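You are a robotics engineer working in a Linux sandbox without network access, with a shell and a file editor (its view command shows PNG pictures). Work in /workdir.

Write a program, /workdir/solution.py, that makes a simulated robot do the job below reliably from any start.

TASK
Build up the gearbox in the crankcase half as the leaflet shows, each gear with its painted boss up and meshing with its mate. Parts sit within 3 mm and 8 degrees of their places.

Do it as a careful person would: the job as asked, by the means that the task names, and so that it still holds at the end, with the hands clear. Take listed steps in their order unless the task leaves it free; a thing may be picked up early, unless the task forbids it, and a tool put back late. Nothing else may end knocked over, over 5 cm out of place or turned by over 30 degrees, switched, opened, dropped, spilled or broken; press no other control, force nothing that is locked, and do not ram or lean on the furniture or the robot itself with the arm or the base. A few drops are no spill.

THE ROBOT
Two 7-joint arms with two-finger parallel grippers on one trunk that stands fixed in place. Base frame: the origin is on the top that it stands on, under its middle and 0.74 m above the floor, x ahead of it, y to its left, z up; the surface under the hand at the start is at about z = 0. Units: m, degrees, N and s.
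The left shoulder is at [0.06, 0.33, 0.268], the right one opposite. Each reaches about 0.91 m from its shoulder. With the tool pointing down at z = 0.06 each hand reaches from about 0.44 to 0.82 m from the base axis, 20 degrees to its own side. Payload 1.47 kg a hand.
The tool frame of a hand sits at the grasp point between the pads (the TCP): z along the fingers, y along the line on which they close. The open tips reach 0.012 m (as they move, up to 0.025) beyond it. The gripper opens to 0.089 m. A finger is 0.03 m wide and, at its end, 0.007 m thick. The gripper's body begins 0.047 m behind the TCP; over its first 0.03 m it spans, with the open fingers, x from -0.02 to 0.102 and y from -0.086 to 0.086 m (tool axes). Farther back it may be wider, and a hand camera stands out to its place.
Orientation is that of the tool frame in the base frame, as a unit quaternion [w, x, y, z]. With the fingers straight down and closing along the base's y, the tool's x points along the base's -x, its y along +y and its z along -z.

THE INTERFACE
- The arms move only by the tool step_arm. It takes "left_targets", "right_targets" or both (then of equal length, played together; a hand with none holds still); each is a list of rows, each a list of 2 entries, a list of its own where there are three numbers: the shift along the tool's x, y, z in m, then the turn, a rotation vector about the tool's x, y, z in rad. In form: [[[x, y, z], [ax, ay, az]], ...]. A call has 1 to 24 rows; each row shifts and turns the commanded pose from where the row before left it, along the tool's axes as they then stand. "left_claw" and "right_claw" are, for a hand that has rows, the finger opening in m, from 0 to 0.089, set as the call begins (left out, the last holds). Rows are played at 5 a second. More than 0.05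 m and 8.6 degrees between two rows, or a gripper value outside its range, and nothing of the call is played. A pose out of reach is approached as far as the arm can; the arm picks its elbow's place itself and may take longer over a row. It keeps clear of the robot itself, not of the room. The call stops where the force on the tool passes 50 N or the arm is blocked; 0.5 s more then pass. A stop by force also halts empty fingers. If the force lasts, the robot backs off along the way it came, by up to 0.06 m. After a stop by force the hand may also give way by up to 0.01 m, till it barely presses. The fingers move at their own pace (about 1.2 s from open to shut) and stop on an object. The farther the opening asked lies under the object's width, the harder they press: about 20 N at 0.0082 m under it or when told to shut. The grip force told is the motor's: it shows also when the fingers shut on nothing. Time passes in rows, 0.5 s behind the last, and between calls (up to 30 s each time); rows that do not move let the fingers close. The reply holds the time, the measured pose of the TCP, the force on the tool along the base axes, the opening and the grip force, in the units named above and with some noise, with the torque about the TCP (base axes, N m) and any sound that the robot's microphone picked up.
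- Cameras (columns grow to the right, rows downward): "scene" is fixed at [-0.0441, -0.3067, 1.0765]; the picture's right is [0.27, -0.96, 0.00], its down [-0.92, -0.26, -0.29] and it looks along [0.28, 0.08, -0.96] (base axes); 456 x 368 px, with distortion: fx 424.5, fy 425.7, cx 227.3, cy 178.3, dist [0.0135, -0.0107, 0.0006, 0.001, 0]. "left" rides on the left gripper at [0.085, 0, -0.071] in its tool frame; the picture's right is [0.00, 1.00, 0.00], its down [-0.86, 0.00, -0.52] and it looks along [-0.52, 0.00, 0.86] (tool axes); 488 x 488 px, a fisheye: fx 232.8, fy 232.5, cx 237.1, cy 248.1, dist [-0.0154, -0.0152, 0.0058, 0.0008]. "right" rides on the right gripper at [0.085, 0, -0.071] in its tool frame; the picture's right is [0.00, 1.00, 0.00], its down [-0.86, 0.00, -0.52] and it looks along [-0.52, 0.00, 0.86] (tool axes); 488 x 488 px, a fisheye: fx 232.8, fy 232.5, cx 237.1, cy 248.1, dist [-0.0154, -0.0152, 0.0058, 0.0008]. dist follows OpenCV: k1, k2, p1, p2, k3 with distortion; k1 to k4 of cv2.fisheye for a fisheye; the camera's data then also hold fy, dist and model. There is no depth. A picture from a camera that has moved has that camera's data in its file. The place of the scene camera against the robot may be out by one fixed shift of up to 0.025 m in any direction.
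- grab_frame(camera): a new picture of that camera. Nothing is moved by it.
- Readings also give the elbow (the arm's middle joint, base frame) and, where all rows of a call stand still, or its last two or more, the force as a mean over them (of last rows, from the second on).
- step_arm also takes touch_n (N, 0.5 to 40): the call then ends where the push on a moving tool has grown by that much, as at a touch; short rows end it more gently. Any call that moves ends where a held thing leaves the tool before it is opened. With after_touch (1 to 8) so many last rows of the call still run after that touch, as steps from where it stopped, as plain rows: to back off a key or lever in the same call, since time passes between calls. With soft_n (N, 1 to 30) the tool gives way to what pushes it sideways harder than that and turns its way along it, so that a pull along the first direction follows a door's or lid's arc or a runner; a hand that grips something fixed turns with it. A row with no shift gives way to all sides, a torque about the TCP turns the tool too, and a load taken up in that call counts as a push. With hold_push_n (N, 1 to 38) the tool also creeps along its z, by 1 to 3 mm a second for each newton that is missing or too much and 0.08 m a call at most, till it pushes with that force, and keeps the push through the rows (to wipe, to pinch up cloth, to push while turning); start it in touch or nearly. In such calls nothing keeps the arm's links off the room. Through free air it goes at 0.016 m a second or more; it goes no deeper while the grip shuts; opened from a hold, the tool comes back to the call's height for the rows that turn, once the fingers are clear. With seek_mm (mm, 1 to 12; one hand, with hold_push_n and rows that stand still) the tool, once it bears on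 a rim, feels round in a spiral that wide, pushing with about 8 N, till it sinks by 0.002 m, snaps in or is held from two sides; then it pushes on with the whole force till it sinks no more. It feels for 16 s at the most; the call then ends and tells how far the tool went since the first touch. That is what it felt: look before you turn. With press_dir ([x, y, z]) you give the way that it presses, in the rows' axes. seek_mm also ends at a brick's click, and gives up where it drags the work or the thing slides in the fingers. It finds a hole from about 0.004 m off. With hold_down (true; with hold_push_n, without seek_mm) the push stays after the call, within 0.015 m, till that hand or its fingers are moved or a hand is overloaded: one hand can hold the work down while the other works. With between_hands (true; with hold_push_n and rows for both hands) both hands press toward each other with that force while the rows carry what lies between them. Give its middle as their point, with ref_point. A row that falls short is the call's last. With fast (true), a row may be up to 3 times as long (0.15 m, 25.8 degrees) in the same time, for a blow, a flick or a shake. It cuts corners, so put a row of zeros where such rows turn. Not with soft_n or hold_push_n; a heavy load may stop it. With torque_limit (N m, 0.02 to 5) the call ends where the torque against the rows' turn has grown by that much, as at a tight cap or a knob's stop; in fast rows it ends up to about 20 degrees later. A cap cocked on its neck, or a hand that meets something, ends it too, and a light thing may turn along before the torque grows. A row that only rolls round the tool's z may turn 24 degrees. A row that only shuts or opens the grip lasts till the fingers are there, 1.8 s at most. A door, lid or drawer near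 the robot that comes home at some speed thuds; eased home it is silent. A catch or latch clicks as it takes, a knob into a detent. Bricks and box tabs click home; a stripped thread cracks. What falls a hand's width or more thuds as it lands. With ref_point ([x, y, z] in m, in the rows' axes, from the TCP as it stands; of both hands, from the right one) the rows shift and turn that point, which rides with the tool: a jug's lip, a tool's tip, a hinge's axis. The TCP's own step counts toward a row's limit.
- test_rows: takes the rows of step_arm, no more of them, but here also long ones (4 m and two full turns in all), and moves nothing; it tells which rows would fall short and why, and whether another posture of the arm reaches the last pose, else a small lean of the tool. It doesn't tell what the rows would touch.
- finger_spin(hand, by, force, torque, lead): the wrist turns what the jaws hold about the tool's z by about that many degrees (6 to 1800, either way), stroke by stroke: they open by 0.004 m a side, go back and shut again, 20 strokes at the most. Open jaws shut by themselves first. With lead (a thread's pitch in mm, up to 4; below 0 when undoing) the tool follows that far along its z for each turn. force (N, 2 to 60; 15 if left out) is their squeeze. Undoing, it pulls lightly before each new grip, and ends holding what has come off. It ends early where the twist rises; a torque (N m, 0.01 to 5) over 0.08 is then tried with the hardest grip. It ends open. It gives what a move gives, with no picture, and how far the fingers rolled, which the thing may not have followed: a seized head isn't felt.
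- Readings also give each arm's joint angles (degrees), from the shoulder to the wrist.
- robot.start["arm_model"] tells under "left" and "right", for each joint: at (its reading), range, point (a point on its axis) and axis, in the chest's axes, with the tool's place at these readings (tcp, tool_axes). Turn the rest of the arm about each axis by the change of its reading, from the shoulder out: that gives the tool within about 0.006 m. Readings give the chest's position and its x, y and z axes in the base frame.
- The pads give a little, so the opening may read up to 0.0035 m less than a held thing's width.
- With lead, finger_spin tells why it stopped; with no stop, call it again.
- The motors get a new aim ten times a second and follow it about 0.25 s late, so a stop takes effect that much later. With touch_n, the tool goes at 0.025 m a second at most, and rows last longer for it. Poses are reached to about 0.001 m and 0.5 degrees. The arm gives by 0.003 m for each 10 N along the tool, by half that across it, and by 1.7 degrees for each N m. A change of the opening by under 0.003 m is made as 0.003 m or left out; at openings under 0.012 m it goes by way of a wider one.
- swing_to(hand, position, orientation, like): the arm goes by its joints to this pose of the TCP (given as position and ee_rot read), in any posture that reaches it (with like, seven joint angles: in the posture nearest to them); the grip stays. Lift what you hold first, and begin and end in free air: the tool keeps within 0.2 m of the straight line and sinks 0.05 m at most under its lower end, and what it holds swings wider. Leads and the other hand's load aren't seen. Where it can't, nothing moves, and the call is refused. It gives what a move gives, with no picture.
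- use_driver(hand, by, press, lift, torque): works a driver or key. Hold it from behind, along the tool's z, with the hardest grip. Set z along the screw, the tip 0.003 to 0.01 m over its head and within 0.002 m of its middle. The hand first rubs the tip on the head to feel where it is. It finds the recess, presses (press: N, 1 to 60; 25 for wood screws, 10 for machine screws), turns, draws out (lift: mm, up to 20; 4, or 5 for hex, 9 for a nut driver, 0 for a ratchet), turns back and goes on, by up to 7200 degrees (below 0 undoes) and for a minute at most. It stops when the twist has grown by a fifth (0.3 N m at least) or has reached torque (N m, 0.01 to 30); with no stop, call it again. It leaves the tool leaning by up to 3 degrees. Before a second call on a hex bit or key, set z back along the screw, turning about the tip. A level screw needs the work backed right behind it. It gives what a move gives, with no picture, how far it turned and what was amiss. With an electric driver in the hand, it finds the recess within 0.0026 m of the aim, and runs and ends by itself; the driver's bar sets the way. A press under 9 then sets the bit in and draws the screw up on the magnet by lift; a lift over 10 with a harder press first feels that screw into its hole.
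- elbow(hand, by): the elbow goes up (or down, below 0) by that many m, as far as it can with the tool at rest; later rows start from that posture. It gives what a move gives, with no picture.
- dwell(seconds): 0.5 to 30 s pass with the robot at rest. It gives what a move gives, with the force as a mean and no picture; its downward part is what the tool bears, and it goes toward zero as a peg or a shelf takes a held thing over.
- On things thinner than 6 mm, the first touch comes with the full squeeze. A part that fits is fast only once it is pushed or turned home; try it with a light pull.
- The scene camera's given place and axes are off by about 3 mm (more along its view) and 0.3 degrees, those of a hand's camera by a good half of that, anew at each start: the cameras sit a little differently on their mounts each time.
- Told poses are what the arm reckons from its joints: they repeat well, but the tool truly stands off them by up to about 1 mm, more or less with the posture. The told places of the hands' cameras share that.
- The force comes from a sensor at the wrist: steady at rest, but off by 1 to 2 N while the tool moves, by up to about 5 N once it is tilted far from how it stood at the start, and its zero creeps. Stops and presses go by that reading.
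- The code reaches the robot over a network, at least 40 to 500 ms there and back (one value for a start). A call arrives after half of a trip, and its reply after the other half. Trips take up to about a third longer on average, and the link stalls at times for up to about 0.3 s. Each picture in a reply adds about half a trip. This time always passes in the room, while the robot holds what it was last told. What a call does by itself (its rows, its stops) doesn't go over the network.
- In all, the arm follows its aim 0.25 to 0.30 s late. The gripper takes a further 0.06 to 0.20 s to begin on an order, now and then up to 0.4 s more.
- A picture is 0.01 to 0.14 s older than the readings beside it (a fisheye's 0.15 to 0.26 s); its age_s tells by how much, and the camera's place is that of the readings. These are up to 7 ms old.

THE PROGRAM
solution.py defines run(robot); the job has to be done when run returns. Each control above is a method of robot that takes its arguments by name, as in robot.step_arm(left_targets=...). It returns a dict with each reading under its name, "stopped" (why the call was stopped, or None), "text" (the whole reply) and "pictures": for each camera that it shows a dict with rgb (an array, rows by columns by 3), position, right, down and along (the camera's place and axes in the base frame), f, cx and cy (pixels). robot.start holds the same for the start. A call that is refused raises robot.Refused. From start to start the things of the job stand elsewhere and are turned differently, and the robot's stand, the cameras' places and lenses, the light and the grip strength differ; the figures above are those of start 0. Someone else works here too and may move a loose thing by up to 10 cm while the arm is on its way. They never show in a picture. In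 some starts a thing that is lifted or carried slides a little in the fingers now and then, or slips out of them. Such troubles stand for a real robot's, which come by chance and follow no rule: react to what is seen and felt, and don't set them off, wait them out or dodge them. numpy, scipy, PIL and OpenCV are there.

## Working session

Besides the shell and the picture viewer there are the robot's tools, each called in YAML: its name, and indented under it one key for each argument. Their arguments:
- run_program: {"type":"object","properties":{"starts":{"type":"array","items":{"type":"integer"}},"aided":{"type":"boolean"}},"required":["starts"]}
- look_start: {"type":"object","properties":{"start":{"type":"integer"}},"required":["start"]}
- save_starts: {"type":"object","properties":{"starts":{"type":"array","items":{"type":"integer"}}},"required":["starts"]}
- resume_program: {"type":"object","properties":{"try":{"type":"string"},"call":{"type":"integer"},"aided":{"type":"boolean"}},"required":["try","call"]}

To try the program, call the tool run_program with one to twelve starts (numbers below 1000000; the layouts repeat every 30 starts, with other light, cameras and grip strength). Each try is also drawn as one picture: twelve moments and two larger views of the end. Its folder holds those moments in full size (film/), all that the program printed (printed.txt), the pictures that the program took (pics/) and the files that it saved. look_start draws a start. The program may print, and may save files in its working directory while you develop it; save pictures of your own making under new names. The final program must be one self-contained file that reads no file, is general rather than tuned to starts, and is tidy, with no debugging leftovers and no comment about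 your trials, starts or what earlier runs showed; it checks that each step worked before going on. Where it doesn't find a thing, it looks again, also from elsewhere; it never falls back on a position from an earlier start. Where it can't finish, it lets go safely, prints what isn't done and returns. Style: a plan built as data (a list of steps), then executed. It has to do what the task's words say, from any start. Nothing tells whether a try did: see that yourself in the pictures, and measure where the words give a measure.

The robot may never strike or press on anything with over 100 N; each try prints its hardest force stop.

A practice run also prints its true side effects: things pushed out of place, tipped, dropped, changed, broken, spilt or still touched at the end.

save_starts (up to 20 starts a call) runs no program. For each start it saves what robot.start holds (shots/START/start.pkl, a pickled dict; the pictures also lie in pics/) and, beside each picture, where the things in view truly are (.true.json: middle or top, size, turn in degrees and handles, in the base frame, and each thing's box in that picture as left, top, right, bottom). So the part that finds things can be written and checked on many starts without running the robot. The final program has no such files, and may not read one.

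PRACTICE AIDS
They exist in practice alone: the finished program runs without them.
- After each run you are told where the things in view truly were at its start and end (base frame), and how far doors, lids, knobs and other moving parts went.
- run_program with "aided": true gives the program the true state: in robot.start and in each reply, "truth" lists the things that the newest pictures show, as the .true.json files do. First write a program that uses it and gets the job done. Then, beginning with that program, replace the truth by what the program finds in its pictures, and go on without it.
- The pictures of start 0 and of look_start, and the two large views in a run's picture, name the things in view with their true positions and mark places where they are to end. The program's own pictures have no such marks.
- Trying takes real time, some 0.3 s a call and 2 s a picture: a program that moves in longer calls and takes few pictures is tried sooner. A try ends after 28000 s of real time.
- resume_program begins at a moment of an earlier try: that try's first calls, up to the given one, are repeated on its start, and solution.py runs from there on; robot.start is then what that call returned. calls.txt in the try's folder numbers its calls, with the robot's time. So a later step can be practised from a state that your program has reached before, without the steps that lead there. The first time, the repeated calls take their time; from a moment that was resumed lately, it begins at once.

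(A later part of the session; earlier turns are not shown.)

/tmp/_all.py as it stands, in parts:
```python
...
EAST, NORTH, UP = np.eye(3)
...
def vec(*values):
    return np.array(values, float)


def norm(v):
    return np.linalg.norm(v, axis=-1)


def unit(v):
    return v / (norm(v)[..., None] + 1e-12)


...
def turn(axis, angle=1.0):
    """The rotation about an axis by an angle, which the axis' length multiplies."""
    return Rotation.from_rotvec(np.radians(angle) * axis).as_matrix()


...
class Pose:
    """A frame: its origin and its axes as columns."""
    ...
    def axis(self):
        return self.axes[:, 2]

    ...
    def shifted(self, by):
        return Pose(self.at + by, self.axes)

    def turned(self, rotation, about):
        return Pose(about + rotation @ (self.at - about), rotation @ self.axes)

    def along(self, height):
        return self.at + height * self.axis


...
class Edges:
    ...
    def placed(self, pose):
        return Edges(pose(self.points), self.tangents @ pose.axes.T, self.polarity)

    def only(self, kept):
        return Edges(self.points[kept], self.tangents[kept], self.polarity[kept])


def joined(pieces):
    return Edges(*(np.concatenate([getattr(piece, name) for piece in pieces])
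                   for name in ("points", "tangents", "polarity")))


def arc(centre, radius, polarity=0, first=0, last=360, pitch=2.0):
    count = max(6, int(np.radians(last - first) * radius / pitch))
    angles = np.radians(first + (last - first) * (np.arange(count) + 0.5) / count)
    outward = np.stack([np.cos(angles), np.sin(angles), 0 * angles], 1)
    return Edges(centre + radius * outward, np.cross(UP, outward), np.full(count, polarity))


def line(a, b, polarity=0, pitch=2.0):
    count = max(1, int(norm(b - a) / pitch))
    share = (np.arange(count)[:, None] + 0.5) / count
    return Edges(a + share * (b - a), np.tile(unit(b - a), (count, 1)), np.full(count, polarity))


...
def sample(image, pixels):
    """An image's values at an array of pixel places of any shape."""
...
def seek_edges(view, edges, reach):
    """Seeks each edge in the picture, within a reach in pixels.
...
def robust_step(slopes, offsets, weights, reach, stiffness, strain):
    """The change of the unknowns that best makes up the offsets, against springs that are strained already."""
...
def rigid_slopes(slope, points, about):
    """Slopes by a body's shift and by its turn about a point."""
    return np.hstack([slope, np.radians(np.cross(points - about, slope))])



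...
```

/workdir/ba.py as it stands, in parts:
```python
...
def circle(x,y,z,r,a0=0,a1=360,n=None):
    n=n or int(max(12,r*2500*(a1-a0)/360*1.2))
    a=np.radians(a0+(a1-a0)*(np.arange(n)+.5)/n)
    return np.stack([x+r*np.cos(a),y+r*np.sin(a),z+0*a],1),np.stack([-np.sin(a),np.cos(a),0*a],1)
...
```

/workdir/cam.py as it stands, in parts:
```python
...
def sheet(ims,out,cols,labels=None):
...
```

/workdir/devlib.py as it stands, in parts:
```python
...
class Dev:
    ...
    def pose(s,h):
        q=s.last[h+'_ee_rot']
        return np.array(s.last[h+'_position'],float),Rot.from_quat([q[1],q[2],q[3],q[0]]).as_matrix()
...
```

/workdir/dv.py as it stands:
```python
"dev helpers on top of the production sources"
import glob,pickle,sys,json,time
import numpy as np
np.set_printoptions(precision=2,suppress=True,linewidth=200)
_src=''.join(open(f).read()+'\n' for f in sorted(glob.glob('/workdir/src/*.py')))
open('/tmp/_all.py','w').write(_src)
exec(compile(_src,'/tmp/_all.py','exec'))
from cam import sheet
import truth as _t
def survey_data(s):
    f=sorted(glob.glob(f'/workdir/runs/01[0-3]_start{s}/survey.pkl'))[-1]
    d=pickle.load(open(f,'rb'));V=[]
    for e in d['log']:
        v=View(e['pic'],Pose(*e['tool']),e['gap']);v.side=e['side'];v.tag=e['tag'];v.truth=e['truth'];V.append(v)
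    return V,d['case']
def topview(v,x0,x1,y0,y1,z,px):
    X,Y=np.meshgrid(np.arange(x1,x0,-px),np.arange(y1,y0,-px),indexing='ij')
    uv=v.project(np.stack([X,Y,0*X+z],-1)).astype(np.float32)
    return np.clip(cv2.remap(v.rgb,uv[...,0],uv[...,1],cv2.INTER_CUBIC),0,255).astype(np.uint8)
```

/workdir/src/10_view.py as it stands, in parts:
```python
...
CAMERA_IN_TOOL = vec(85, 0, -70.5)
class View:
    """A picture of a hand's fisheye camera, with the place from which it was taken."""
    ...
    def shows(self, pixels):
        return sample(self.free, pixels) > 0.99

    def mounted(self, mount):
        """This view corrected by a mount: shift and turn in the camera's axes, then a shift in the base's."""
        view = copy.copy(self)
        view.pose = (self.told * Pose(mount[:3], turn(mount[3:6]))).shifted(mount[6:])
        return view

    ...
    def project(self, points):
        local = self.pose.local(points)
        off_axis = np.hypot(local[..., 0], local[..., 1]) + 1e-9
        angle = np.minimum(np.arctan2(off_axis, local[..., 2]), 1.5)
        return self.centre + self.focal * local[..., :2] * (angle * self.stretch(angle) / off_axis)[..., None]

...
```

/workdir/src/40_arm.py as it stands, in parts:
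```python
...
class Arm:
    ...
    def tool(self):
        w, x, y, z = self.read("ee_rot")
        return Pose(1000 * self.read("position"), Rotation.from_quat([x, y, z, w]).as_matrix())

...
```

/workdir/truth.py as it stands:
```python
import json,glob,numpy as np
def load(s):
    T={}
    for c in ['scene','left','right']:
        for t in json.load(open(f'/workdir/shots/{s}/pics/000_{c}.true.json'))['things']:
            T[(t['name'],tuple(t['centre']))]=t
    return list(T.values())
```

```bash
cd /workdir && cat >> dv.py <<'E'
_cal=pickle.load(open('/workdir/cal.pkl','rb'))
def survey(s):
    V,c=survey_data(s);out=[]
    for v in V:
        w=v.mounted(_cal[s][v.side][2]);out.append(w)
    return out,Pose(c.astype(float))
def truths(V):
    T={}
    for v in V:
        tt=v.truth['things'] if isinstance(v.truth,dict) else v.truth
        for t in tt: T[t['name'],tuple(t['centre'])]=t
    return list(T.values())
def crop(v,at,half,size=240,up=None):
    "virtual pinhole view toward a point"
    d=unit(at-v.pose.at);r=unit(np.cross(d,UP if up is None else up));dn=np.cross(d,r)
    a=np.linspace(-half,half,size);P=at+a[None,:,None]*r+a[:,None,None]*dn
    uv=v.project(P).astype(np.float32)
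    im=np.clip(cv2.remap(v.rgb,uv[...,0],uv[...,1],cv2.INTER_CUBIC),0,255).astype(np.uint8)
    def to(Q):
        q=Q-v.pose.at;q=v.pose.at+q*(norm(at-v.pose.at)/(q@d))[:,None]-at
        return np.stack([q@r,q@dn],1)/half*(size-1)/2+(size-1)/2
    return im,to
def dots(im,uv,col=(255,0,0)):
    for p in uv:
        if abs(p).max()<5000: cv2.circle(im,(int(p[0]*16),int(p[1]*16)),10,col,-1,cv2.LINE_AA,4)
    return im
def runsnaps(run):
    out=[]
    for f in sorted(glob.glob(f'/workdir/runs/{run}/snap*.pkl')):
        d=pickle.load(open(f,'rb'));out.append((f.split('/')[-1],d))
    return out
E
python - <<'E'
from dv import *
for r in('008_start3','009_start3','006_start3'):
    S=runsnaps(r);print(r,[(n,np.round(np.array(d['pic']['position'])*1000).tolist()) for n,d in S]);print(S[0][1].keys(), S[0][1]['state'])
E
```

```text
008_start3 [('snap_000_left_case-150.pkl', [237.0, -50.0, 231.0]), ('snap_001_left_case-90.pkl', [311.0, -94.0, 231.0]), ('snap_002_left_case-30.pkl', [384.0, -52.0, 230.0]), ('snap_003_left_case30.pkl', [385.0, 33.0, 230.0]), ('snap_004_left_case80.pkl', [324.0, 74.0, 231.0]), ('snap_005_left_case80.pkl', [325.0, 74.0, 171.0]), ('snap_006_left_case-10.pkl', [394.0, -24.0, 171.0]), ('snap_007_left_case-100.pkl', [296.0, -92.0, 171.0]), ('snap_008_right_case150.pkl', [234.0, 32.0, 231.0]), ('snap_009_right_case90.pkl', [308.0, 76.0, 230.0]), ('snap_010_right_case30.pkl', [382.0, 32.0, 230.0]), ('snap_011_right_case-30.pkl', [382.0, -52.0, 230.0]), ('snap_012_right_case-80.pkl', [323.0, -93.0, 230.0]), ('snap_013_right_case-80.pkl', [323.0, -93.0, 170.0]), ('snap_014_right_case10.pkl', [393.0, 6.0, 171.0]), ('snap_015_right_case100.pkl', [294.0, 74.0, 170.0]), ('snap_016_right_r0w0.089.pkl', [348.0, 51.0, 467.0]), ('snap_017_right_r0w0.05.pkl', [349.0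, 50.0, 470.0]), ('snap_018_right_r0w0.025.pkl', [350.0, 50.0, 470.0]), ('snap_019_right_r0w0.0.pkl', [347.0, 50.0, 470.0]), ('snap_020_right_r90w0.089.pkl', [349.0, 50.0, 470.0]), ('snap_021_right_r90w0.05.pkl', [350.0, 50.0, 470.0]), ('snap_022_right_r90w0.025.pkl', [348.0, 50.0, 469.0]), ('snap_023_right_r90w0.0.pkl', [348.0, 50.0, 470.0]), ('snap_024_right_palm.pkl', [347.0, -181.0, 249.0]), ('snap_025_right_palm.pkl', [347.0, -181.0, 249.0])]
dict_keys(['pic', 'truth', 'state']) {'stopped': None, 'text': "time_s: 9.1\nleft_position: [0.3103, -0.0098, 0.1602]\nleft_ee_rot: [0.0, -0.256, 0.967, -0.003]\nleft_contact_force: [0.1, 0.2, 0.1]\nleft_mean force: [0.06, 0.21, 0.21]\nleft_moment: [-0.03, 0.03, -0.01]\nleft_finger_gap: 0.0887\nleft_finger_force: 0.1\nleft_joint angles: [35.6, -4.5, 17.7, 133.6, 2.0, 50.4, -98.3]\nleft_elbow: [0.0732, 0.3011, 0.564]\nright_position: [0.3803, -0.4201, 0.3595]\nright_ee_rot: [-0.001, 1.0, 0.001, 0.0]\nright_contact_force: [0.2, 0.2, 0.1]\nright_mean force: [0.09, 0.23, 0.05]\nright_moment: [-0.04, 0.02, 0.01]\nright_finger_gap: 0.0887\nright_finger_force: 0.1\nright_joint angles: [19.7, -31.8, -25.3, 121.2, -13.0, 88.2, -1.9]\nright_elbow: [-0.0399, -0.3899, 0.5418]\nleft joints allow a turn about the tool's z of: [70.0, -270.0]\nchest position: [-0.0001, 0.0001, 0.2681]\nchest axes: [[1.0, 0.0, 0.0], [0.0, 1.0, 0.0], [0.0, 0.0, 1.0]]", 'time_s': 9.1, 'left_position': [0.3103, -0.0098, 0.1602], 'left_ee_rot': [0.0, -0.256, 0.967, -0.003], 'left_contact_force': [0.1, 0.2, 0.1], 'left_mean force': [0.06, 0.21, 0.21], 'left_moment': [-0.03, 0.03, -0.01], 'left_finger_gap': 0.0887, 'left_finger_force': 0.1, 'left_joint angles': [35.6, -4.5, 17.7, 133.6, 2.0, 50.4, -98.3], 'left_elbow': [0.0732, 0.3011, 0.564], 'right_position': [0.3803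, -0.4201, 0.3595], 'right_ee_rot': [-0.001, 1.0, 0.001, 0.0], 'right_contact_force': [0.2, 0.2, 0.1], 'right_mean force': [0.09, 0.23, 0.05], 'right_moment': [-0.04, 0.02, 0.01], 'right_finger_gap': 0.0887, 'right_finger_force': 0.1, 'right_joint angles': [19.7, -31.8, -25.3, 121.2, -13.0, 88.2, -1.9], 'right_elbow': [-0.0399, -0.3899, 0.5418], "left joints allow a turn about the tool's z of": [70.0, -270.0], 'chest position': [-0.0001, 0.0001, 0.2681], 'chest axes': [[1.0, 0.0, 0.0], [0.0, 1.0, 0.0], [0.0, 0.0, 1.0]], 'truth': [{'name': 'shaft bearing', 'centre': [0.09, 0.003, 0.006], 'size': [0.035, 0.035, 0.011], 'yaw': -155.0, 'tilt': 0, 'foot_top_z': [0.0, 0.011]}, {'name': 'shaft bearing', 'centre': [0.162, -0.014, 0.018], 'size': [0.035, 0.035, 0.011], 'yaw': 85.0, 'tilt': 0, 'foot_top_z': [0.012, 0.023]}, {'name': 'main shaft', 'centre': [0.446, 0.349, 0.064], 'size': [0.028, 0.027, 0.103], 'yaw': 27.0, 'tilt': 0, 'foot_top_z': [0.012, 0.115]}, {'name': 'lay shaft', 'centre': [0.411, 0.235, 0.065], 'size': [0.02, 0.02, 0.103], 'yaw': -90.0, 'tilt': 0, 'foot_top_z': [0.013, 0.116]}, {'name': 'white marked lay gear', 'centre': [0.398, -0.23, 0.02], 'size': [0.063, 0.062, 0.016], 'yaw': -90.0, 'tilt': 0, 'foot_top_z': [0.012, 0.028]}, {'name': 'red marked main gear', 'centre': [0.467, 0.292, 0.008], 'size': [0.033, 0.033, 0.016], 'yaw': -89.0, 'tilt': 0, 'foot_top_z': [0.0, 0.016]}, {'name': 'red marked lay gear', 'centre': [0.443, -0.323, 0.02], 'size': [0.057, 0.057, 0.016], 'yaw': 117.0, 'tilt': 0, 'foot_top_z': [0.012, 0.028]}, {'name': 'yellow marked main gear', 'centre': [0.345, 0.327, 0.02], 'size': [0.038, 0.038, 0.016], 'yaw': -27.0, 'tilt': 0, 'foot_top_z': [0.012, 0.028]}, {'name': 'yellow marked lay gear', 'centre': [0.308, -0.23, 0.02], 'size': [0.052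, 0.052, 0.016], 'yaw': -90.0, 'tilt': 0, 'foot_top_z': [0.012, 0.028]}, {'name': 'blue marked main gear', 'centre': [0.254, 0.347, 0.02], 'size': [0.049, 0.048, 0.016], 'yaw': -107.0, 'tilt': 0, 'foot_top_z': [0.012, 0.028]}, {'name': 'blue marked lay gear', 'centre': [0.288, -0.348, 0.02], 'size': [0.042, 0.041, 0.016], 'yaw': 76.0, 'tilt': 0, 'foot_top_z': [0.012, 0.028]}, {'name': 'thrust washer', 'centre': [0.248, 0.19, 0.021], 'size': [0.027, 0.027, 0.002], 'yaw': -90.0, 'tilt': 0, 'foot_top_z': [0.02, 0.022]}, {'name': 'thrust washer', 'centre': [0.248, 0.25, 0.021], 'size': [0.027, 0.027, 0.002], 'yaw': -90.0, 'tilt': 0, 'foot_top_z': [0.02, 0.022]}, {'name': 'shift drum', 'centre': [0.298, 0.208, 0.058], 'size': [0.034, 0.034, 0.092], 'yaw': 36.0, 'tilt': 0, 'foot_top_z': [0.012, 0.104]}, {'name': 'kick start spindle', 'centre': [0.285, 0.283, 0.056], 'size': [0.028, 0.028, 0.088], 'yaw': -21.0, 'tilt': 0, 'foot_top_z': [0.012, 0.1]}, {'name': 'oil strainer', 'centre': [0.193, -0.23, 0.029], 'size': [0.044, 0.005, 0.034], 'yaw': -90.0, 'tilt': 0, 'foot_top_z': [0.012, 0.046]}]}
009_start3 [('snap_000_left_drum.pkl', [208.0, 101.0, 110.0]), ('snap_001_left_kick.pkl', [170.0, 188.0, 160.0]), ('snap_002_left_MS.pkl', [531.0, 449.0, 99.0]), ('snap_003_left_MS.pkl', [576.0, 350.0, 100.0]), ('snap_004_left_washer.pkl', [233.0, 107.0, 215.0]), ('snap_005_right_yL.pkl', [307.0, -349.0, 130.0]), ('snap_006_right_wL.pkl', [438.0, -304.0, 116.0]), ('snap_007_right_str.pkl', [302.0, -230.0, 119.0]), ('snap_008_right_brg.pkl', [217.0, -109.0, 90.0])]
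dict_keys(['pic', 'truth', 'state']) {'stopped': None, 'text': "time_s: 8.6\nleft_position: [0.2769, 0.1837, 0.0914]\nleft_ee_rot: [0.233, -0.408, 0.876, 0.109]\nleft_contact_force: [1.3, -1.0, 0.4]\nleft_mean force: [1.18, -0.89, 0.45]\nleft_moment: [0.1, 0.19, 0.12]\nleft_finger_gap: 0.0887\nleft_finger_force: 0.1\nleft_joint angles: [17.0, -27.4, 40.6, 166.2, -16.9, 43.6, -63.8]\nleft_elbow: [-0.0451, 0.326, 0.547]\nright_position: [0.3798, -0.4199, 0.3001]\nright_ee_rot: [-0.001, 0.706, 0.708, 0.001]\nright_contact_force: [0.1, 0.2, 0.0]\nright_mean force: [-0.03, 0.23, 0.01]\nright_moment: [-0.03, 0.01, 0.0]\nright_finger_gap: 0.0887\nright_finger_force: 0.0\nright_joint angles: [39.4, -41.1, -40.4, 130.7, -25.3, 83.6, -80.3]\nright_elbow: [-0.044, -0.459, 0.5152]\nleft joints allow a turn about the tool's z of: [120.0, -210.0]\nchest position: [-0.0001, 0.0001, 0.2681]\nchest axes: [[1.0, 0.0, 0.0], [0.0, 1.0, 0.0], [0.0, 0.0, 1.0]]", 'time_s': 8.6, 'left_position': [0.2769, 0.1837, 0.0914], 'left_ee_rot': [0.233, -0.408, 0.876, 0.109], 'left_contact_force': [1.3, -1.0, 0.4], 'left_mean force': [1.18, -0.89, 0.45], 'left_moment': [0.1, 0.19, 0.12], 'left_finger_gap': 0.0887, 'left_finger_force': 0.1, 'left_joint angles': [17.0, -27.4, 40.6, 166.2, -16.9, 43.6, -63.8], 'left_elbow': [-0.0451, 0.326, 0.547], 'right_position': [0.3798, -0.4199, 0.3001], 'right_ee_rot': [-0.001, 0.706, 0.708, 0.001], 'right_contact_force': [0.1, 0.2, 0.0], 'right_mean force': [-0.03, 0.23, 0.01], 'right_moment': [-0.03, 0.01, 0.0], 'right_finger_gap': 0.0887, 'right_finger_force': 0.0, 'right_joint angles': [39.4, -41.1, -40.4, 130.7, -25.3, 83.6, -80.3], 'right_elbow': [-0.044, -0.459, 0.5152], "left joints allow a turn about the tool's z of": [120.0, -210.0], 'chest position': [-0.0001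, 0.0001, 0.2681], 'chest axes': [[1.0, 0.0, 0.0], [0.0, 1.0, 0.0], [0.0, 0.0, 1.0]], 'truth': [{'name': 'shaft bearing', 'centre': [0.09, 0.003, 0.006], 'size': [0.035, 0.035, 0.011], 'yaw': -155.0, 'tilt': 0, 'foot_top_z': [0.0, 0.011]}, {'name': 'shaft bearing', 'centre': [0.162, -0.014, 0.018], 'size': [0.035, 0.035, 0.011], 'yaw': 85.0, 'tilt': 0, 'foot_top_z': [0.012, 0.023]}, {'name': 'main shaft', 'centre': [0.446, 0.349, 0.064], 'size': [0.028, 0.027, 0.103], 'yaw': 27.0, 'tilt': 0, 'foot_top_z': [0.012, 0.115]}, {'name': 'lay shaft', 'centre': [0.411, 0.235, 0.065], 'size': [0.02, 0.02, 0.103], 'yaw': -90.0, 'tilt': 0, 'foot_top_z': [0.013, 0.116]}, {'name': 'white marked lay gear', 'centre': [0.398, -0.23, 0.02], 'size': [0.063, 0.062, 0.016], 'yaw': -90.0, 'tilt': 0, 'foot_top_z': [0.012, 0.028]}, {'name': 'red marked main gear', 'centre': [0.467, 0.292, 0.008], 'size': [0.033, 0.033, 0.016], 'yaw': -89.0, 'tilt': 0, 'foot_top_z': [0.0, 0.016]}, {'name': 'red marked lay gear', 'centre': [0.443, -0.323, 0.02], 'size': [0.057, 0.057, 0.016], 'yaw': 117.0, 'tilt': 0, 'foot_top_z': [0.012, 0.028]}, {'name': 'yellow marked main gear', 'centre': [0.345, 0.327, 0.02], 'size': [0.038, 0.038, 0.016], 'yaw': -27.0, 'tilt': 0, 'foot_top_z': [0.012, 0.028]}, {'name': 'yellow marked lay gear', 'centre': [0.308, -0.23, 0.02], 'size': [0.052, 0.052, 0.016], 'yaw': -90.0, 'tilt': 0, 'foot_top_z': [0.012, 0.028]}, {'name': 'blue marked main gear', 'centre': [0.254, 0.347, 0.02], 'size': [0.049, 0.048, 0.016], 'yaw': -107.0, 'tilt': 0, 'foot_top_z': [0.012, 0.028]}, {'name': 'blue marked lay gear', 'centre': [0.288, -0.348, 0.02], 'size': [0.042, 0.041, 0.016], 'yaw': 76.0, 'tilt': 0, 'foot_top_z': [0.012, 0.028]}, {'name': 'thrust washer', 'centre': [0.248, 0.19, 0.021], 'size':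 [0.027, 0.027, 0.002], 'yaw': -90.0, 'tilt': 0, 'foot_top_z': [0.02, 0.022]}, {'name': 'thrust washer', 'centre': [0.248, 0.25, 0.021], 'size': [0.027, 0.027, 0.002], 'yaw': -90.0, 'tilt': 0, 'foot_top_z': [0.02, 0.022]}, {'name': 'shift drum', 'centre': [0.298, 0.208, 0.058], 'size': [0.034, 0.034, 0.092], 'yaw': 36.0, 'tilt': 0, 'foot_top_z': [0.012, 0.104]}, {'name': 'kick start spindle', 'centre': [0.285, 0.283, 0.056], 'size': [0.028, 0.028, 0.088], 'yaw': -21.0, 'tilt': 0, 'foot_top_z': [0.012, 0.1]}, {'name': 'oil strainer', 'centre': [0.193, -0.23, 0.029], 'size': [0.044, 0.005, 0.034], 'yaw': -90.0, 'tilt': 0, 'foot_top_z': [0.012, 0.046]}]}
006_start3 [('snap_000_left_.pkl', [321.0, 2.0, 261.0]), ('snap_001_left_.pkl', [320.0, -20.0, 169.0]), ('snap_002_left_.pkl', [250.0, -20.0, 170.0]), ('snap_003_left_.pkl', [251.0, 81.0, 170.0]), ('snap_004_left_.pkl', [350.0, 81.0, 170.0]), ('snap_005_left_.pkl', [351.0, -108.0, 169.0]), ('snap_006_left_.pkl', [241.0, -109.0, 171.0]), ('snap_007_left_.pkl', [241.0, -49.0, 250.0]), ('snap_008_left_.pkl', [121.0, 0.0, 200.0]), ('snap_009_left_.pkl', [121.0, 2.0, 119.0]), ('snap_010_left_.pkl', [151.0, 50.0, 250.0]), ('snap_011_left_.pkl', [182.0, 250.0, 220.0]), ('snap_012_left_.pkl', [280.0, 280.0, 220.0]), ('snap_013_left_.pkl', [330.0, 320.0, 218.0]), ('snap_014_left_.pkl', [332.0, 321.0, 360.0]), ('snap_015_right_.pkl', [299.0, -301.0, 250.0]), ('snap_016_right_.pkl', [298.0, -250.0, 129.0]), ('snap_017_right_.pkl', [388.0, -280.0, 130.0]), ('snap_018_right_.pkl', [200.0, -300.0, 150.0])]
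dict_keys(['pic', 'truth', 'state']) {'stopped': None, 'text': "time_s: 4.7\nleft_position: [0.3841, 0.0007, 0.1704]\nleft_ee_rot: [-0.132, 0.0, 0.991, -0.002]\nleft_contact_force: [-0.3, 0.3, 0.1]\nleft_moment: [-0.04, -0.04, 0.01]\nleft_finger_gap: 0.0887\nleft_finger_force: 0.0\nleft_joint angles: [32.1, 10.7, 9.3, 112.5, 9.0, 68.6, -142.9]\nleft_elbow: [0.1452, 0.2671, 0.546]\nright_position: [0.3799, -0.4199, 0.3292]\nright_ee_rot: [0.0, 0.001, 1.0, -0.001]\nright_contact_force: [0.2, 0.4, 0.0]\nright_moment: [-0.06, 0.03, 0.0]\nright_finger_gap: 0.0887\nright_finger_force: 0.0\nright_joint angles: [62.0, -55.3, -47.0, 123.9, -37.5, 98.6, -155.8]\nright_elbow: [-0.0101, -0.543, 0.464]\nleft joints allow a turn about the tool's z of: [30.0, -320.0]\nchest position: [-0.0001, 0.0001, 0.2681]\nchest axes: [[1.0, 0.0, 0.0], [0.0, 1.0, 0.0], [0.0, 0.0, 1.0]]", 'time_s': 4.7, 'left_position': [0.3841, 0.0007, 0.1704], 'left_ee_rot': [-0.132, 0.0, 0.991, -0.002], 'left_contact_force': [-0.3, 0.3, 0.1], 'left_moment': [-0.04, -0.04, 0.01], 'left_finger_gap': 0.0887, 'left_finger_force': 0.0, 'left_joint angles': [32.1, 10.7, 9.3, 112.5, 9.0, 68.6, -142.9], 'left_elbow': [0.1452, 0.2671, 0.546], 'right_position': [0.3799, -0.4199, 0.3292], 'right_ee_rot': [0.0, 0.001, 1.0, -0.001], 'right_contact_force': [0.2, 0.4, 0.0], 'right_moment': [-0.06, 0.03, 0.0], 'right_finger_gap': 0.0887, 'right_finger_force': 0.0, 'right_joint angles': [62.0, -55.3, -47.0, 123.9, -37.5, 98.6, -155.8], 'right_elbow': [-0.0101, -0.543, 0.464], "left joints allow a turn about the tool's z of": [30.0, -320.0], 'chest position': [-0.0001, 0.0001, 0.2681], 'chest axes': [[1.0, 0.0, 0.0], [0.0, 1.0, 0.0], [0.0, 0.0, 1.0]], 'truth': [{'name': 'shaft bearing', 'centre': [0.09, 0.003, 0.006], 'size': [0.035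, 0.035, 0.011], 'yaw': -155.0, 'tilt': 0, 'foot_top_z': [0.0, 0.011]}, {'name': 'shaft bearing', 'centre': [0.162, -0.014, 0.018], 'size': [0.035, 0.035, 0.011], 'yaw': 85.0, 'tilt': 0, 'foot_top_z': [0.012, 0.023]}, {'name': 'main shaft', 'centre': [0.446, 0.349, 0.064], 'size': [0.028, 0.027, 0.103], 'yaw': 27.0, 'tilt': 0, 'foot_top_z': [0.012, 0.115]}, {'name': 'lay shaft', 'centre': [0.411, 0.235, 0.065], 'size': [0.02, 0.02, 0.103], 'yaw': -90.0, 'tilt': 0, 'foot_top_z': [0.013, 0.116]}, {'name': 'white marked lay gear', 'centre': [0.398, -0.23, 0.02], 'size': [0.063, 0.062, 0.016], 'yaw': -90.0, 'tilt': 0, 'foot_top_z': [0.012, 0.028]}, {'name': 'red marked main gear', 'centre': [0.467, 0.292, 0.008], 'size': [0.033, 0.033, 0.016], 'yaw': -89.0, 'tilt': 0, 'foot_top_z': [0.0, 0.016]}, {'name': 'red marked lay gear', 'centre': [0.443, -0.323, 0.02], 'size': [0.057, 0.057, 0.016], 'yaw': 117.0, 'tilt': 0, 'foot_top_z': [0.012, 0.028]}, {'name': 'yellow marked main gear', 'centre': [0.345, 0.327, 0.02], 'size': [0.038, 0.038, 0.016], 'yaw': -27.0, 'tilt': 0, 'foot_top_z': [0.012, 0.028]}, {'name': 'yellow marked lay gear', 'centre': [0.308, -0.23, 0.02], 'size': [0.052, 0.052, 0.016], 'yaw': -90.0, 'tilt': 0, 'foot_top_z': [0.012, 0.028]}, {'name': 'blue marked main gear', 'centre': [0.254, 0.347, 0.02], 'size': [0.049, 0.048, 0.016], 'yaw': -107.0, 'tilt': 0, 'foot_top_z': [0.012, 0.028]}, {'name': 'blue marked lay gear', 'centre': [0.288, -0.348, 0.02], 'size': [0.042, 0.041, 0.016], 'yaw': 76.0, 'tilt': 0, 'foot_top_z': [0.012, 0.028]}, {'name': 'thrust washer', 'centre': [0.248, 0.19, 0.021], 'size': [0.027, 0.027, 0.002], 'yaw': -90.0, 'tilt': 0, 'foot_top_z': [0.02, 0.022]}, {'name': 'thrust washer', 'centre': [0.248, 0.25, 0.021], 'size': [0.027, 0.027, 0.002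], 'yaw': -90.0, 'tilt': 0, 'foot_top_z': [0.02, 0.022]}, {'name': 'shift drum', 'centre': [0.298, 0.208, 0.058], 'size': [0.034, 0.034, 0.092], 'yaw': 36.0, 'tilt': 0, 'foot_top_z': [0.012, 0.104]}, {'name': 'kick start spindle', 'centre': [0.285, 0.283, 0.056], 'size': [0.028, 0.028, 0.088], 'yaw': -21.0, 'tilt': 0, 'foot_top_z': [0.012, 0.1]}, {'name': 'oil strainer', 'centre': [0.193, -0.23, 0.029], 'size': [0.044, 0.005, 0.034], 'yaw': -90.0, 'tilt': 0, 'foot_top_z': [0.012, 0.046]}]}
```

```bash
cd /workdir && cat >> dv.py <<'E'
def old_views(run,mounts={'left':[2.01,-.21,.08,.251,-.041,-.156],'right':[-1.54,-.06,-.26,-.013,.203,-.066]}):
    out=[]
    for n,d in runsnaps(run):
        side=n.split('_')[2];st=d['state'];w,x,y,z=st[side+'_ee_rot']
        v=View(d['pic'],Pose(1000*np.array(st[side+'_position']),Rotation.from_quat([x,y,z,w]).as_matrix()),1000*st[side+'_finger_gap'])
        v=v.mounted(np.concatenate([mounts[side],(v.tool(CAMERA_IN_TOOL)-v.told.at)*[1,1,0]]));v.truth=d['truth'];v.side=side;out.append(v)
    return out
E
python - <<'E'
from dv import *
V=old_views('009_start3')+old_views('006_start3')
ims=[];lab=[]
for t in truths(V):
    if 'gear' in t['name'] or 'bearing' in t['name'] or 'washer' in t['name'] or 'strainer' in t['name']:
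        c=1000*np.array(t['centre'])
        W=sorted([v for v in V if v.shows(v.project(c[None]))[0]],key=lambda v:norm(v.pose.at-c))
        for v in W[:2]:
            ims.append(crop(v,c,max(t['size'])*1000*.62,240,up=EAST if unit(c-v.pose.at)[2]<-.95 else None)[0]);lab.append(t['name'][:14]+' %d'%norm(v.pose.at-c))
sheet(ims,'a',8,lab)
E
```

```text
(no output)
```

View /workdir/v/a.png

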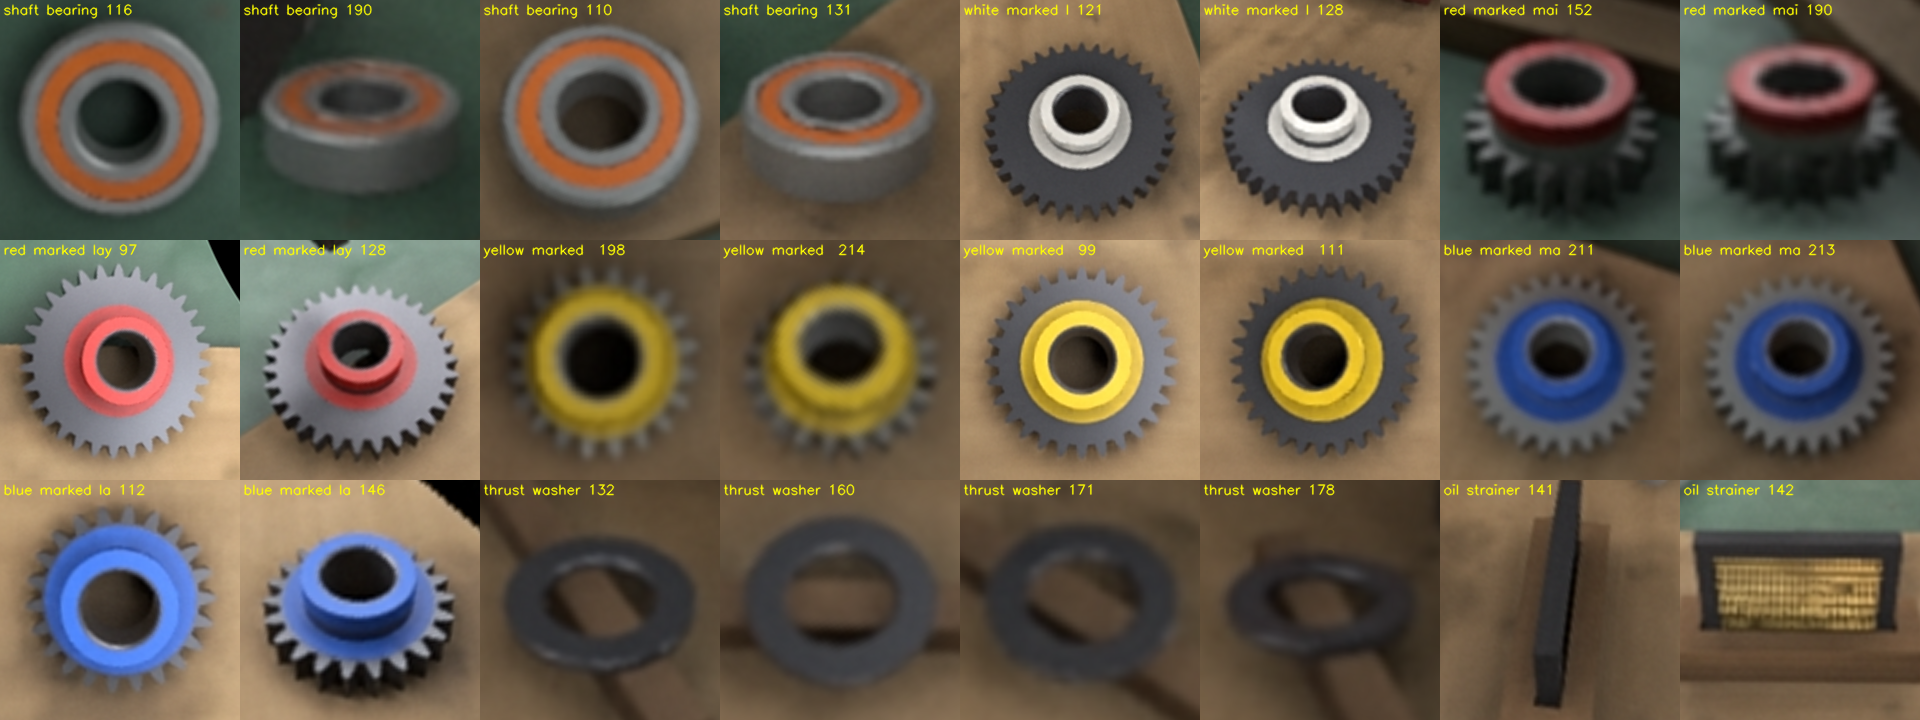

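```bash
cd /workdir && cat > src/30_shapes.py <<'E'


# ---------------------------------------------------------------- the parts' shapes
# A part's frame has its origin in the middle of its foot, and z along its axis.

MODULE = 1.75
GREY, DARK, WHITE, RED, YELLOW, BLUE, ORANGE, BRASS, WOOD, BENCH = range(10)


def box_distance(points, low, high):
    beyond = np.maximum(low - points, points - high)
    return norm(np.maximum(beyond, 0)) + np.minimum(beyond.max(-1), 0)


class Shape:
    """What a part looks like: its edges, patches of its skin, and from where each of them can be seen."""

    def prepare(self, edges, directions):
        self.edges = edges
        self.directions = directions
        march = np.concatenate([np.arange(1, 10, 0.75), np.arange(10, 70, 2)])[:, None, None]
        self.edge_seen = np.array([self.distance(edges.points + march * way).min(0) > -0.25 for way in directions])

    def seen_from(self, at, axes, camera):
        """For many poses: the axes in which to place the edges, and the row of the tables of what is seen."""
        toward = unit(camera - at - axes[..., 2] * self.height / 2)
        axes = self.facing(axes, toward)
        return axes, (np.einsum("...i,...ij->...j", toward, axes) @ self.directions.T).argmax(-1)

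    def visible_edges(self, pose, camera):
        axes, row = self.seen_from(pose.at, pose.axes, camera)
        return self.edges.only(self.edge_seen[row]).placed(Pose(pose.at, axes))


class Turned(Shape):
    """A part made on a lathe: sections (low, high, radius, tint) and painted rings (height, inner, outer, tint)."""

    def __init__(self, sections, bore=0.0, rings=(), teeth=0):
        self.sections, self.bore, self.rings, self.teeth = sections, bore, rings, teeth
        self.height = sections[-1][1]
        self.radius = max(section[2] for section in sections)
        pitch = 1.0 if self.radius < 6 else 2.0
        plain = sections[1:] if teeth else sections
        circles = {(z, radius) for low, high, radius, _ in plain for z in (low, high)}
        circles |= {(z, radius) for z, inner, outer, _ in rings for radius in (inner, outer)}
        circles |= {(z, bore) for z in (0, self.height) if bore}
        pieces = [arc(z * UP, radius, pitch=pitch) for z, radius in sorted(circles)]
        pieces += [line(vec(0, side * radius, low), vec(0, side * radius, high), pitch=pitch)
                   for low, high, radius, _ in plain for side in (-1, 1) if high - low > 3]
        slants = np.radians(np.arange(2.5, 180, 5))
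        self.prepare(joined(pieces), np.stack([np.sin(slants), 0 * slants, np.cos(slants)], 1))
        spread = np.hypot(self.edges.tangents @ self.directions[:, [2, 1, 0]].T * 0, 0).T
        end_on = abs(self.directions @ self.edges.tangents.T) > 0.97
        self.edge_seen &= ~end_on

    def distance(self, points):
        radial, height = np.hypot(points[..., 0], points[..., 1]), points[..., 2]
        flat = np.stack([radial, height], -1)
        return np.min([box_distance(flat, vec(self.bore or -radius, low), vec(radius, high))
                       for low, high, radius, _ in self.sections], 0)

    @staticmethod
    def facing(axes, toward):
        side = unit(np.cross(axes[..., 2], toward + 1e-6))
        return np.stack([np.cross(side, axes[..., 2]), side, axes[..., 2]], -1)


class Plate(Shape):
    """A flat frame, long along x and thin along y, round a window of another tint."""

    def __init__(self, length, thickness, height, border):
        self.height, self.radius, self.teeth = height, length / 2, 0
        self.low, self.high = vec(-length / 2, -thickness / 2, 0), vec(length / 2, thickness / 2, height)
        corners = np.array(list(itertools.product(*zip(self.low, self.high))))
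        pieces = [line(a, b) for a, b in itertools.combinations(corners, 2) if np.sum(a != b) == 1]
        ways = np.array([way for way in itertools.product((-1, -0.3, 0.3, 1), repeat=3) if 1 in np.abs(way)])
        self.prepare(joined(pieces), unit(ways))

    def distance(self, points):
        return box_distance(points, self.low, self.high)

    @staticmethod
    def facing(axes, toward):
        return axes


def gear(teeth, paint):
    tip = MODULE * (teeth / 2 + 1)
    ring = [(10, 12, min(17, tip - 4.5), paint)] if teeth > 17 else []
    return Turned([(0, 10, tip, GREY), (10, 16, 12, paint)], 8, ring, teeth)


BEARING = Turned([(0, 11, 17.5, GREY)], 7.6, [(z, 10.5, 14.5, ORANGE) for z in (0, 11)])
MAIN_SHAFT = Turned([(0, 22, 7.3, GREY), (22, 32, 14, GREY), (32, 38, 9.5, GREY), (38, 103, 7.3, GREY)])
LAY_SHAFT = Turned([(0, 22, 7.3, DARK), (22, 24, 10, DARK), (24, 103, 7.3, DARK)])
WASHER = Turned([(0, 2, 13.5, DARK)], 8)
DRUM = Turned([(0, 12, 6, GREY), (12, 80, 17, GREY), (80, 92, 5.5, GREY)])
SPINDLE = Turned([(0, 14, 6.8, DARK), (14, 19, 13.5, BRASS), (19, 44, 12.5, DARK), (44, 49, 14, BRASS),
                  (49, 88, 6.8, DARK)])
DOWEL = Turned([(0, 20, 5, GREY)], 3.3)
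STRAINER = Plate(44, 5, 34, 4)


def fit_pose(shape, pose, views, spread=(10, 10, 10, 20, 20, 20), reaches=(3, 2, 1.5, 1.5)):
    """Fits a part's pose to pictures, within a spread of shifts and turns. Also gives the share of edges that agree."""
    stiffness, strain = np.diag(vec(*spread) ** -2), np.zeros(6)
    for reach in reaches:
        middle, rows = pose.along(shape.height / 2), []
        for view in views:
            edges = shape.visible_edges(pose, view.pose.at)
            offset, slope, clearness = seek_edges(view, edges, reach)
            rows.append((rigid_slopes(slope, edges.points, middle), offset, clearness))
        slopes, offsets, weights = map(np.concatenate, zip(*rows))
        step = robust_step(slopes, offsets, weights, reach, stiffness, strain)
        strain += step
        pose = pose.turned(turn(step[3:]), middle).shifted(step[:3])
    return pose, np.mean(weights * (abs(offsets) < 0.6))
E
cat >> dv.py <<'E'
SH={'shaft bearing':BEARING,'main shaft':MAIN_SHAFT,'lay shaft':LAY_SHAFT,'thrust washer':WASHER,'shift drum':DRUM,'kick start spindle':SPINDLE,'oil strainer':STRAINER,
'white marked lay gear':gear(34,WHITE),'red marked main gear':gear(17,RED),'red marked lay gear':gear(31,RED),'yellow marked main gear':gear(20,YELLOW),'yellow marked lay gear':gear(28,YELLOW),'blue marked main gear':gear(26,BLUE),'blue marked lay gear':gear(22,BLUE)}
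E
cat > t_dim.py <<'E'
"mean image of each upright part in (radius,height) terms: top-plane radial profiles and side profiles"
from dv import *
V=old_views('009_start3')+old_views('006_start3')
ims=[];lab=[]
for t in truths(V):
    sh=SH[t['name']];c=1000*np.array(t['centre']);p=Pose(vec(c[0],c[1],1000*t['foot_top_z'][0]),turn(UP,t['yaw']))
    W=sorted([v for v in V if v.shows(v.project(c[None]))[0]],key=lambda v:norm(v.pose.at-c))[:5]
    q,g=fit_pose(sh,p,W,(5,5,5,.01,.01,5));print(t['name'],q.at-p.at,round(g,2))
    for v in W[:2]:
        im,to=crop(v,c,max(t['size'])*1000*.62,240,up=EAST if unit(c-v.pose.at)[2]<-.95 else None)
        ims.append(dots(im,to(sh.visible_edges(q,v.pose.at).points),(0,255,0)));lab.append(t['name'][:14]+' %d'%norm(v.pose.at-c))
sheet(ims,'a',8,lab)
E
python t_dim.py
```

```text
shaft bearing [ 0.64 -0.27 -0.45] 0.6
shaft bearing [-0.03 -0.17 -0.39] 0.64
main shaft [-0.82 -0.5   0.14] 0.21
lay shaft [ 0.48 -0.07  1.02] 0.37
white marked lay gear [-0.02 -0.28 -0.35] 0.41
red marked main gear [-0.11 -0.04 -0.06] 0.63
red marked lay gear [-0.12 -0.5  -0.77] 0.44
yellow marked main gear [-0.09 -0.16 -0.24] 0.45
yellow marked lay gear [-0.    0.08 -0.62] 0.39
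blue marked main gear [-0.14  0.1  -0.61] 0.37
blue marked lay gear [-0.16 -0.19  0.3 ] 0.5
thrust washer [ 0.06 -0.18 -0.19] 0.5
thrust washer [-0.1  -0.21 -0.26] 0.47
shift drum [ 0.   -0.18 -0.21] 0.35
kick start spindle [0.02 0.04 1.68] 0.32
oil strainer [-0.01 -0.42  0.01] 0.58
```

View /workdir/v/a.png

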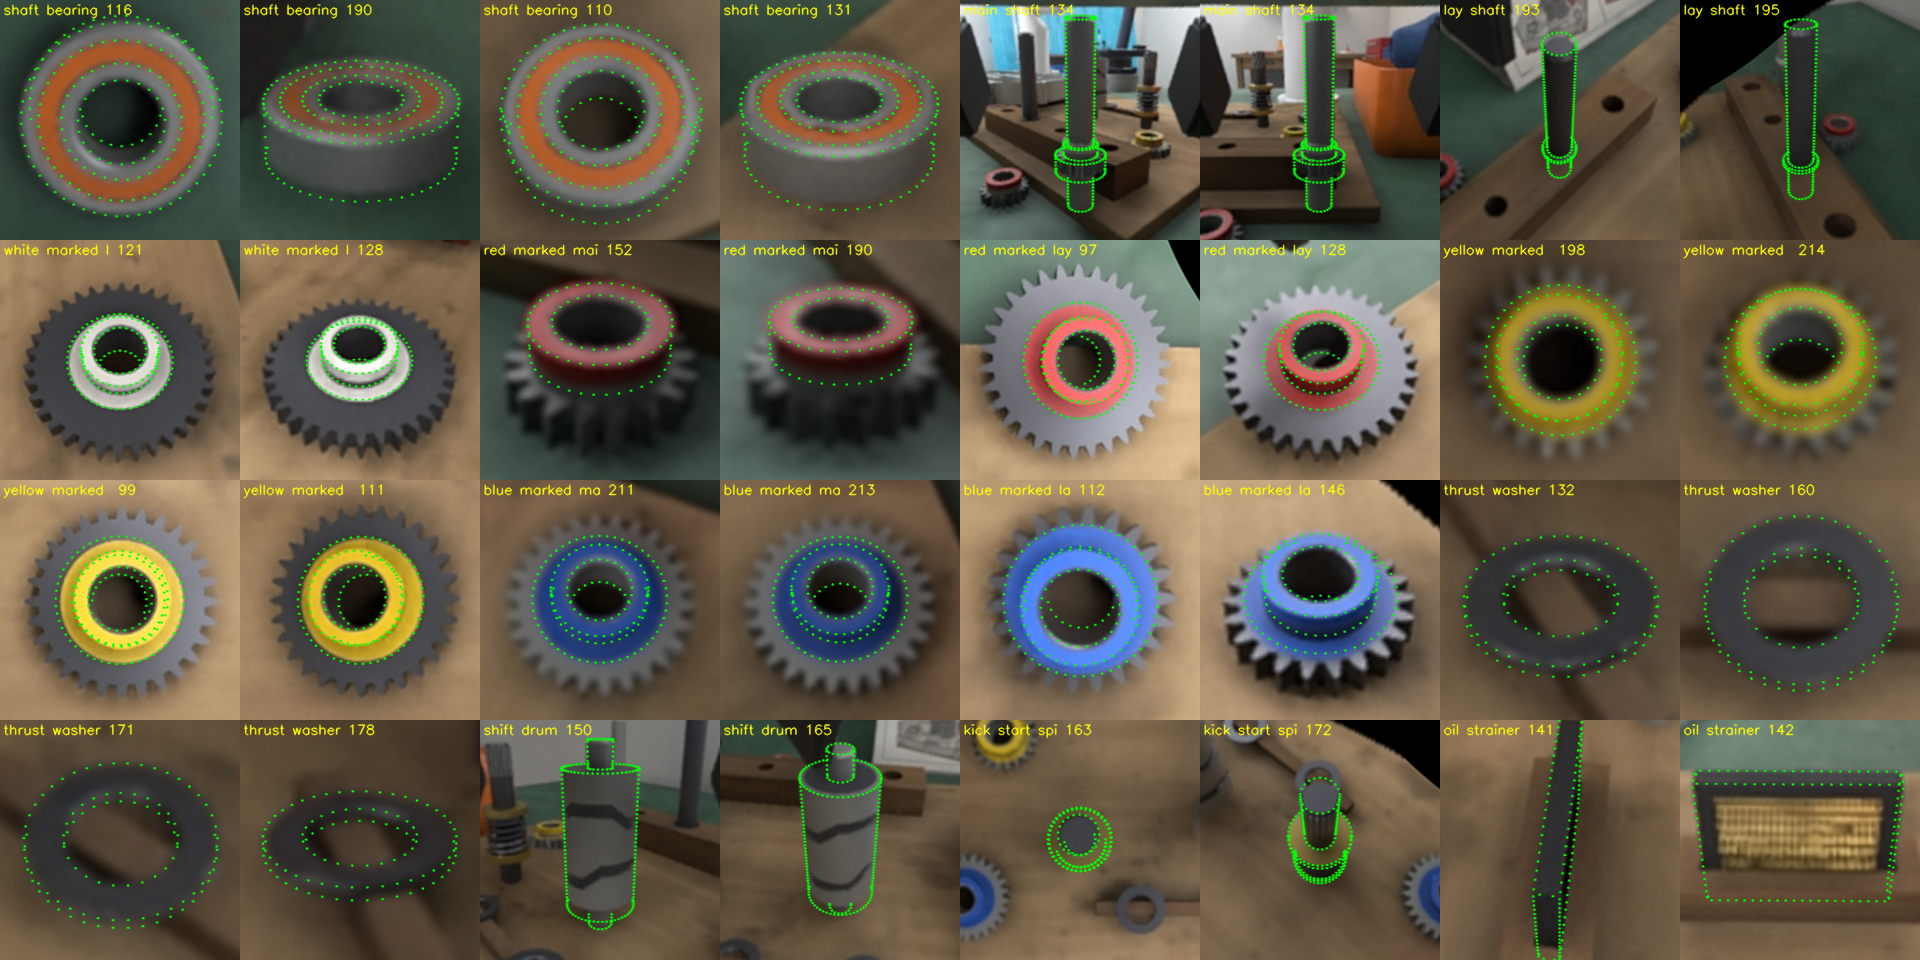

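```bash
cd /workdir && cat > t_lay.py <<'E'
from dv import *
from PIL import Image
ims=[]
for s in range(int(sys.argv[1]),int(sys.argv[2])):
    V,case=survey(s);c=case.at
    X,Y=np.meshgrid(np.arange(230,-290,-1.5),np.arange(480,-500,-1.5),indexing='ij');P=np.stack([X+c[0],Y+c[1],0*X+14],-1)
    acc=0;W=0
    for v in V:
        uv=v.project(P);d=P-v.pose.at;w=v.shows(uv)*(-d[...,2]/norm(d))**24/norm(d)**2+1e-30
        acc=acc+sample(v.rgb,uv)*w[...,None];W=W+w
    ims.append(np.clip(acc/W[...,None]*1.2,0,255).astype(np.uint8))
sheet(ims,'a',3,list(range(int(sys.argv[1]),int(sys.argv[2]))))
E
python t_lay.py 0 12
```

```text
(no output)
```

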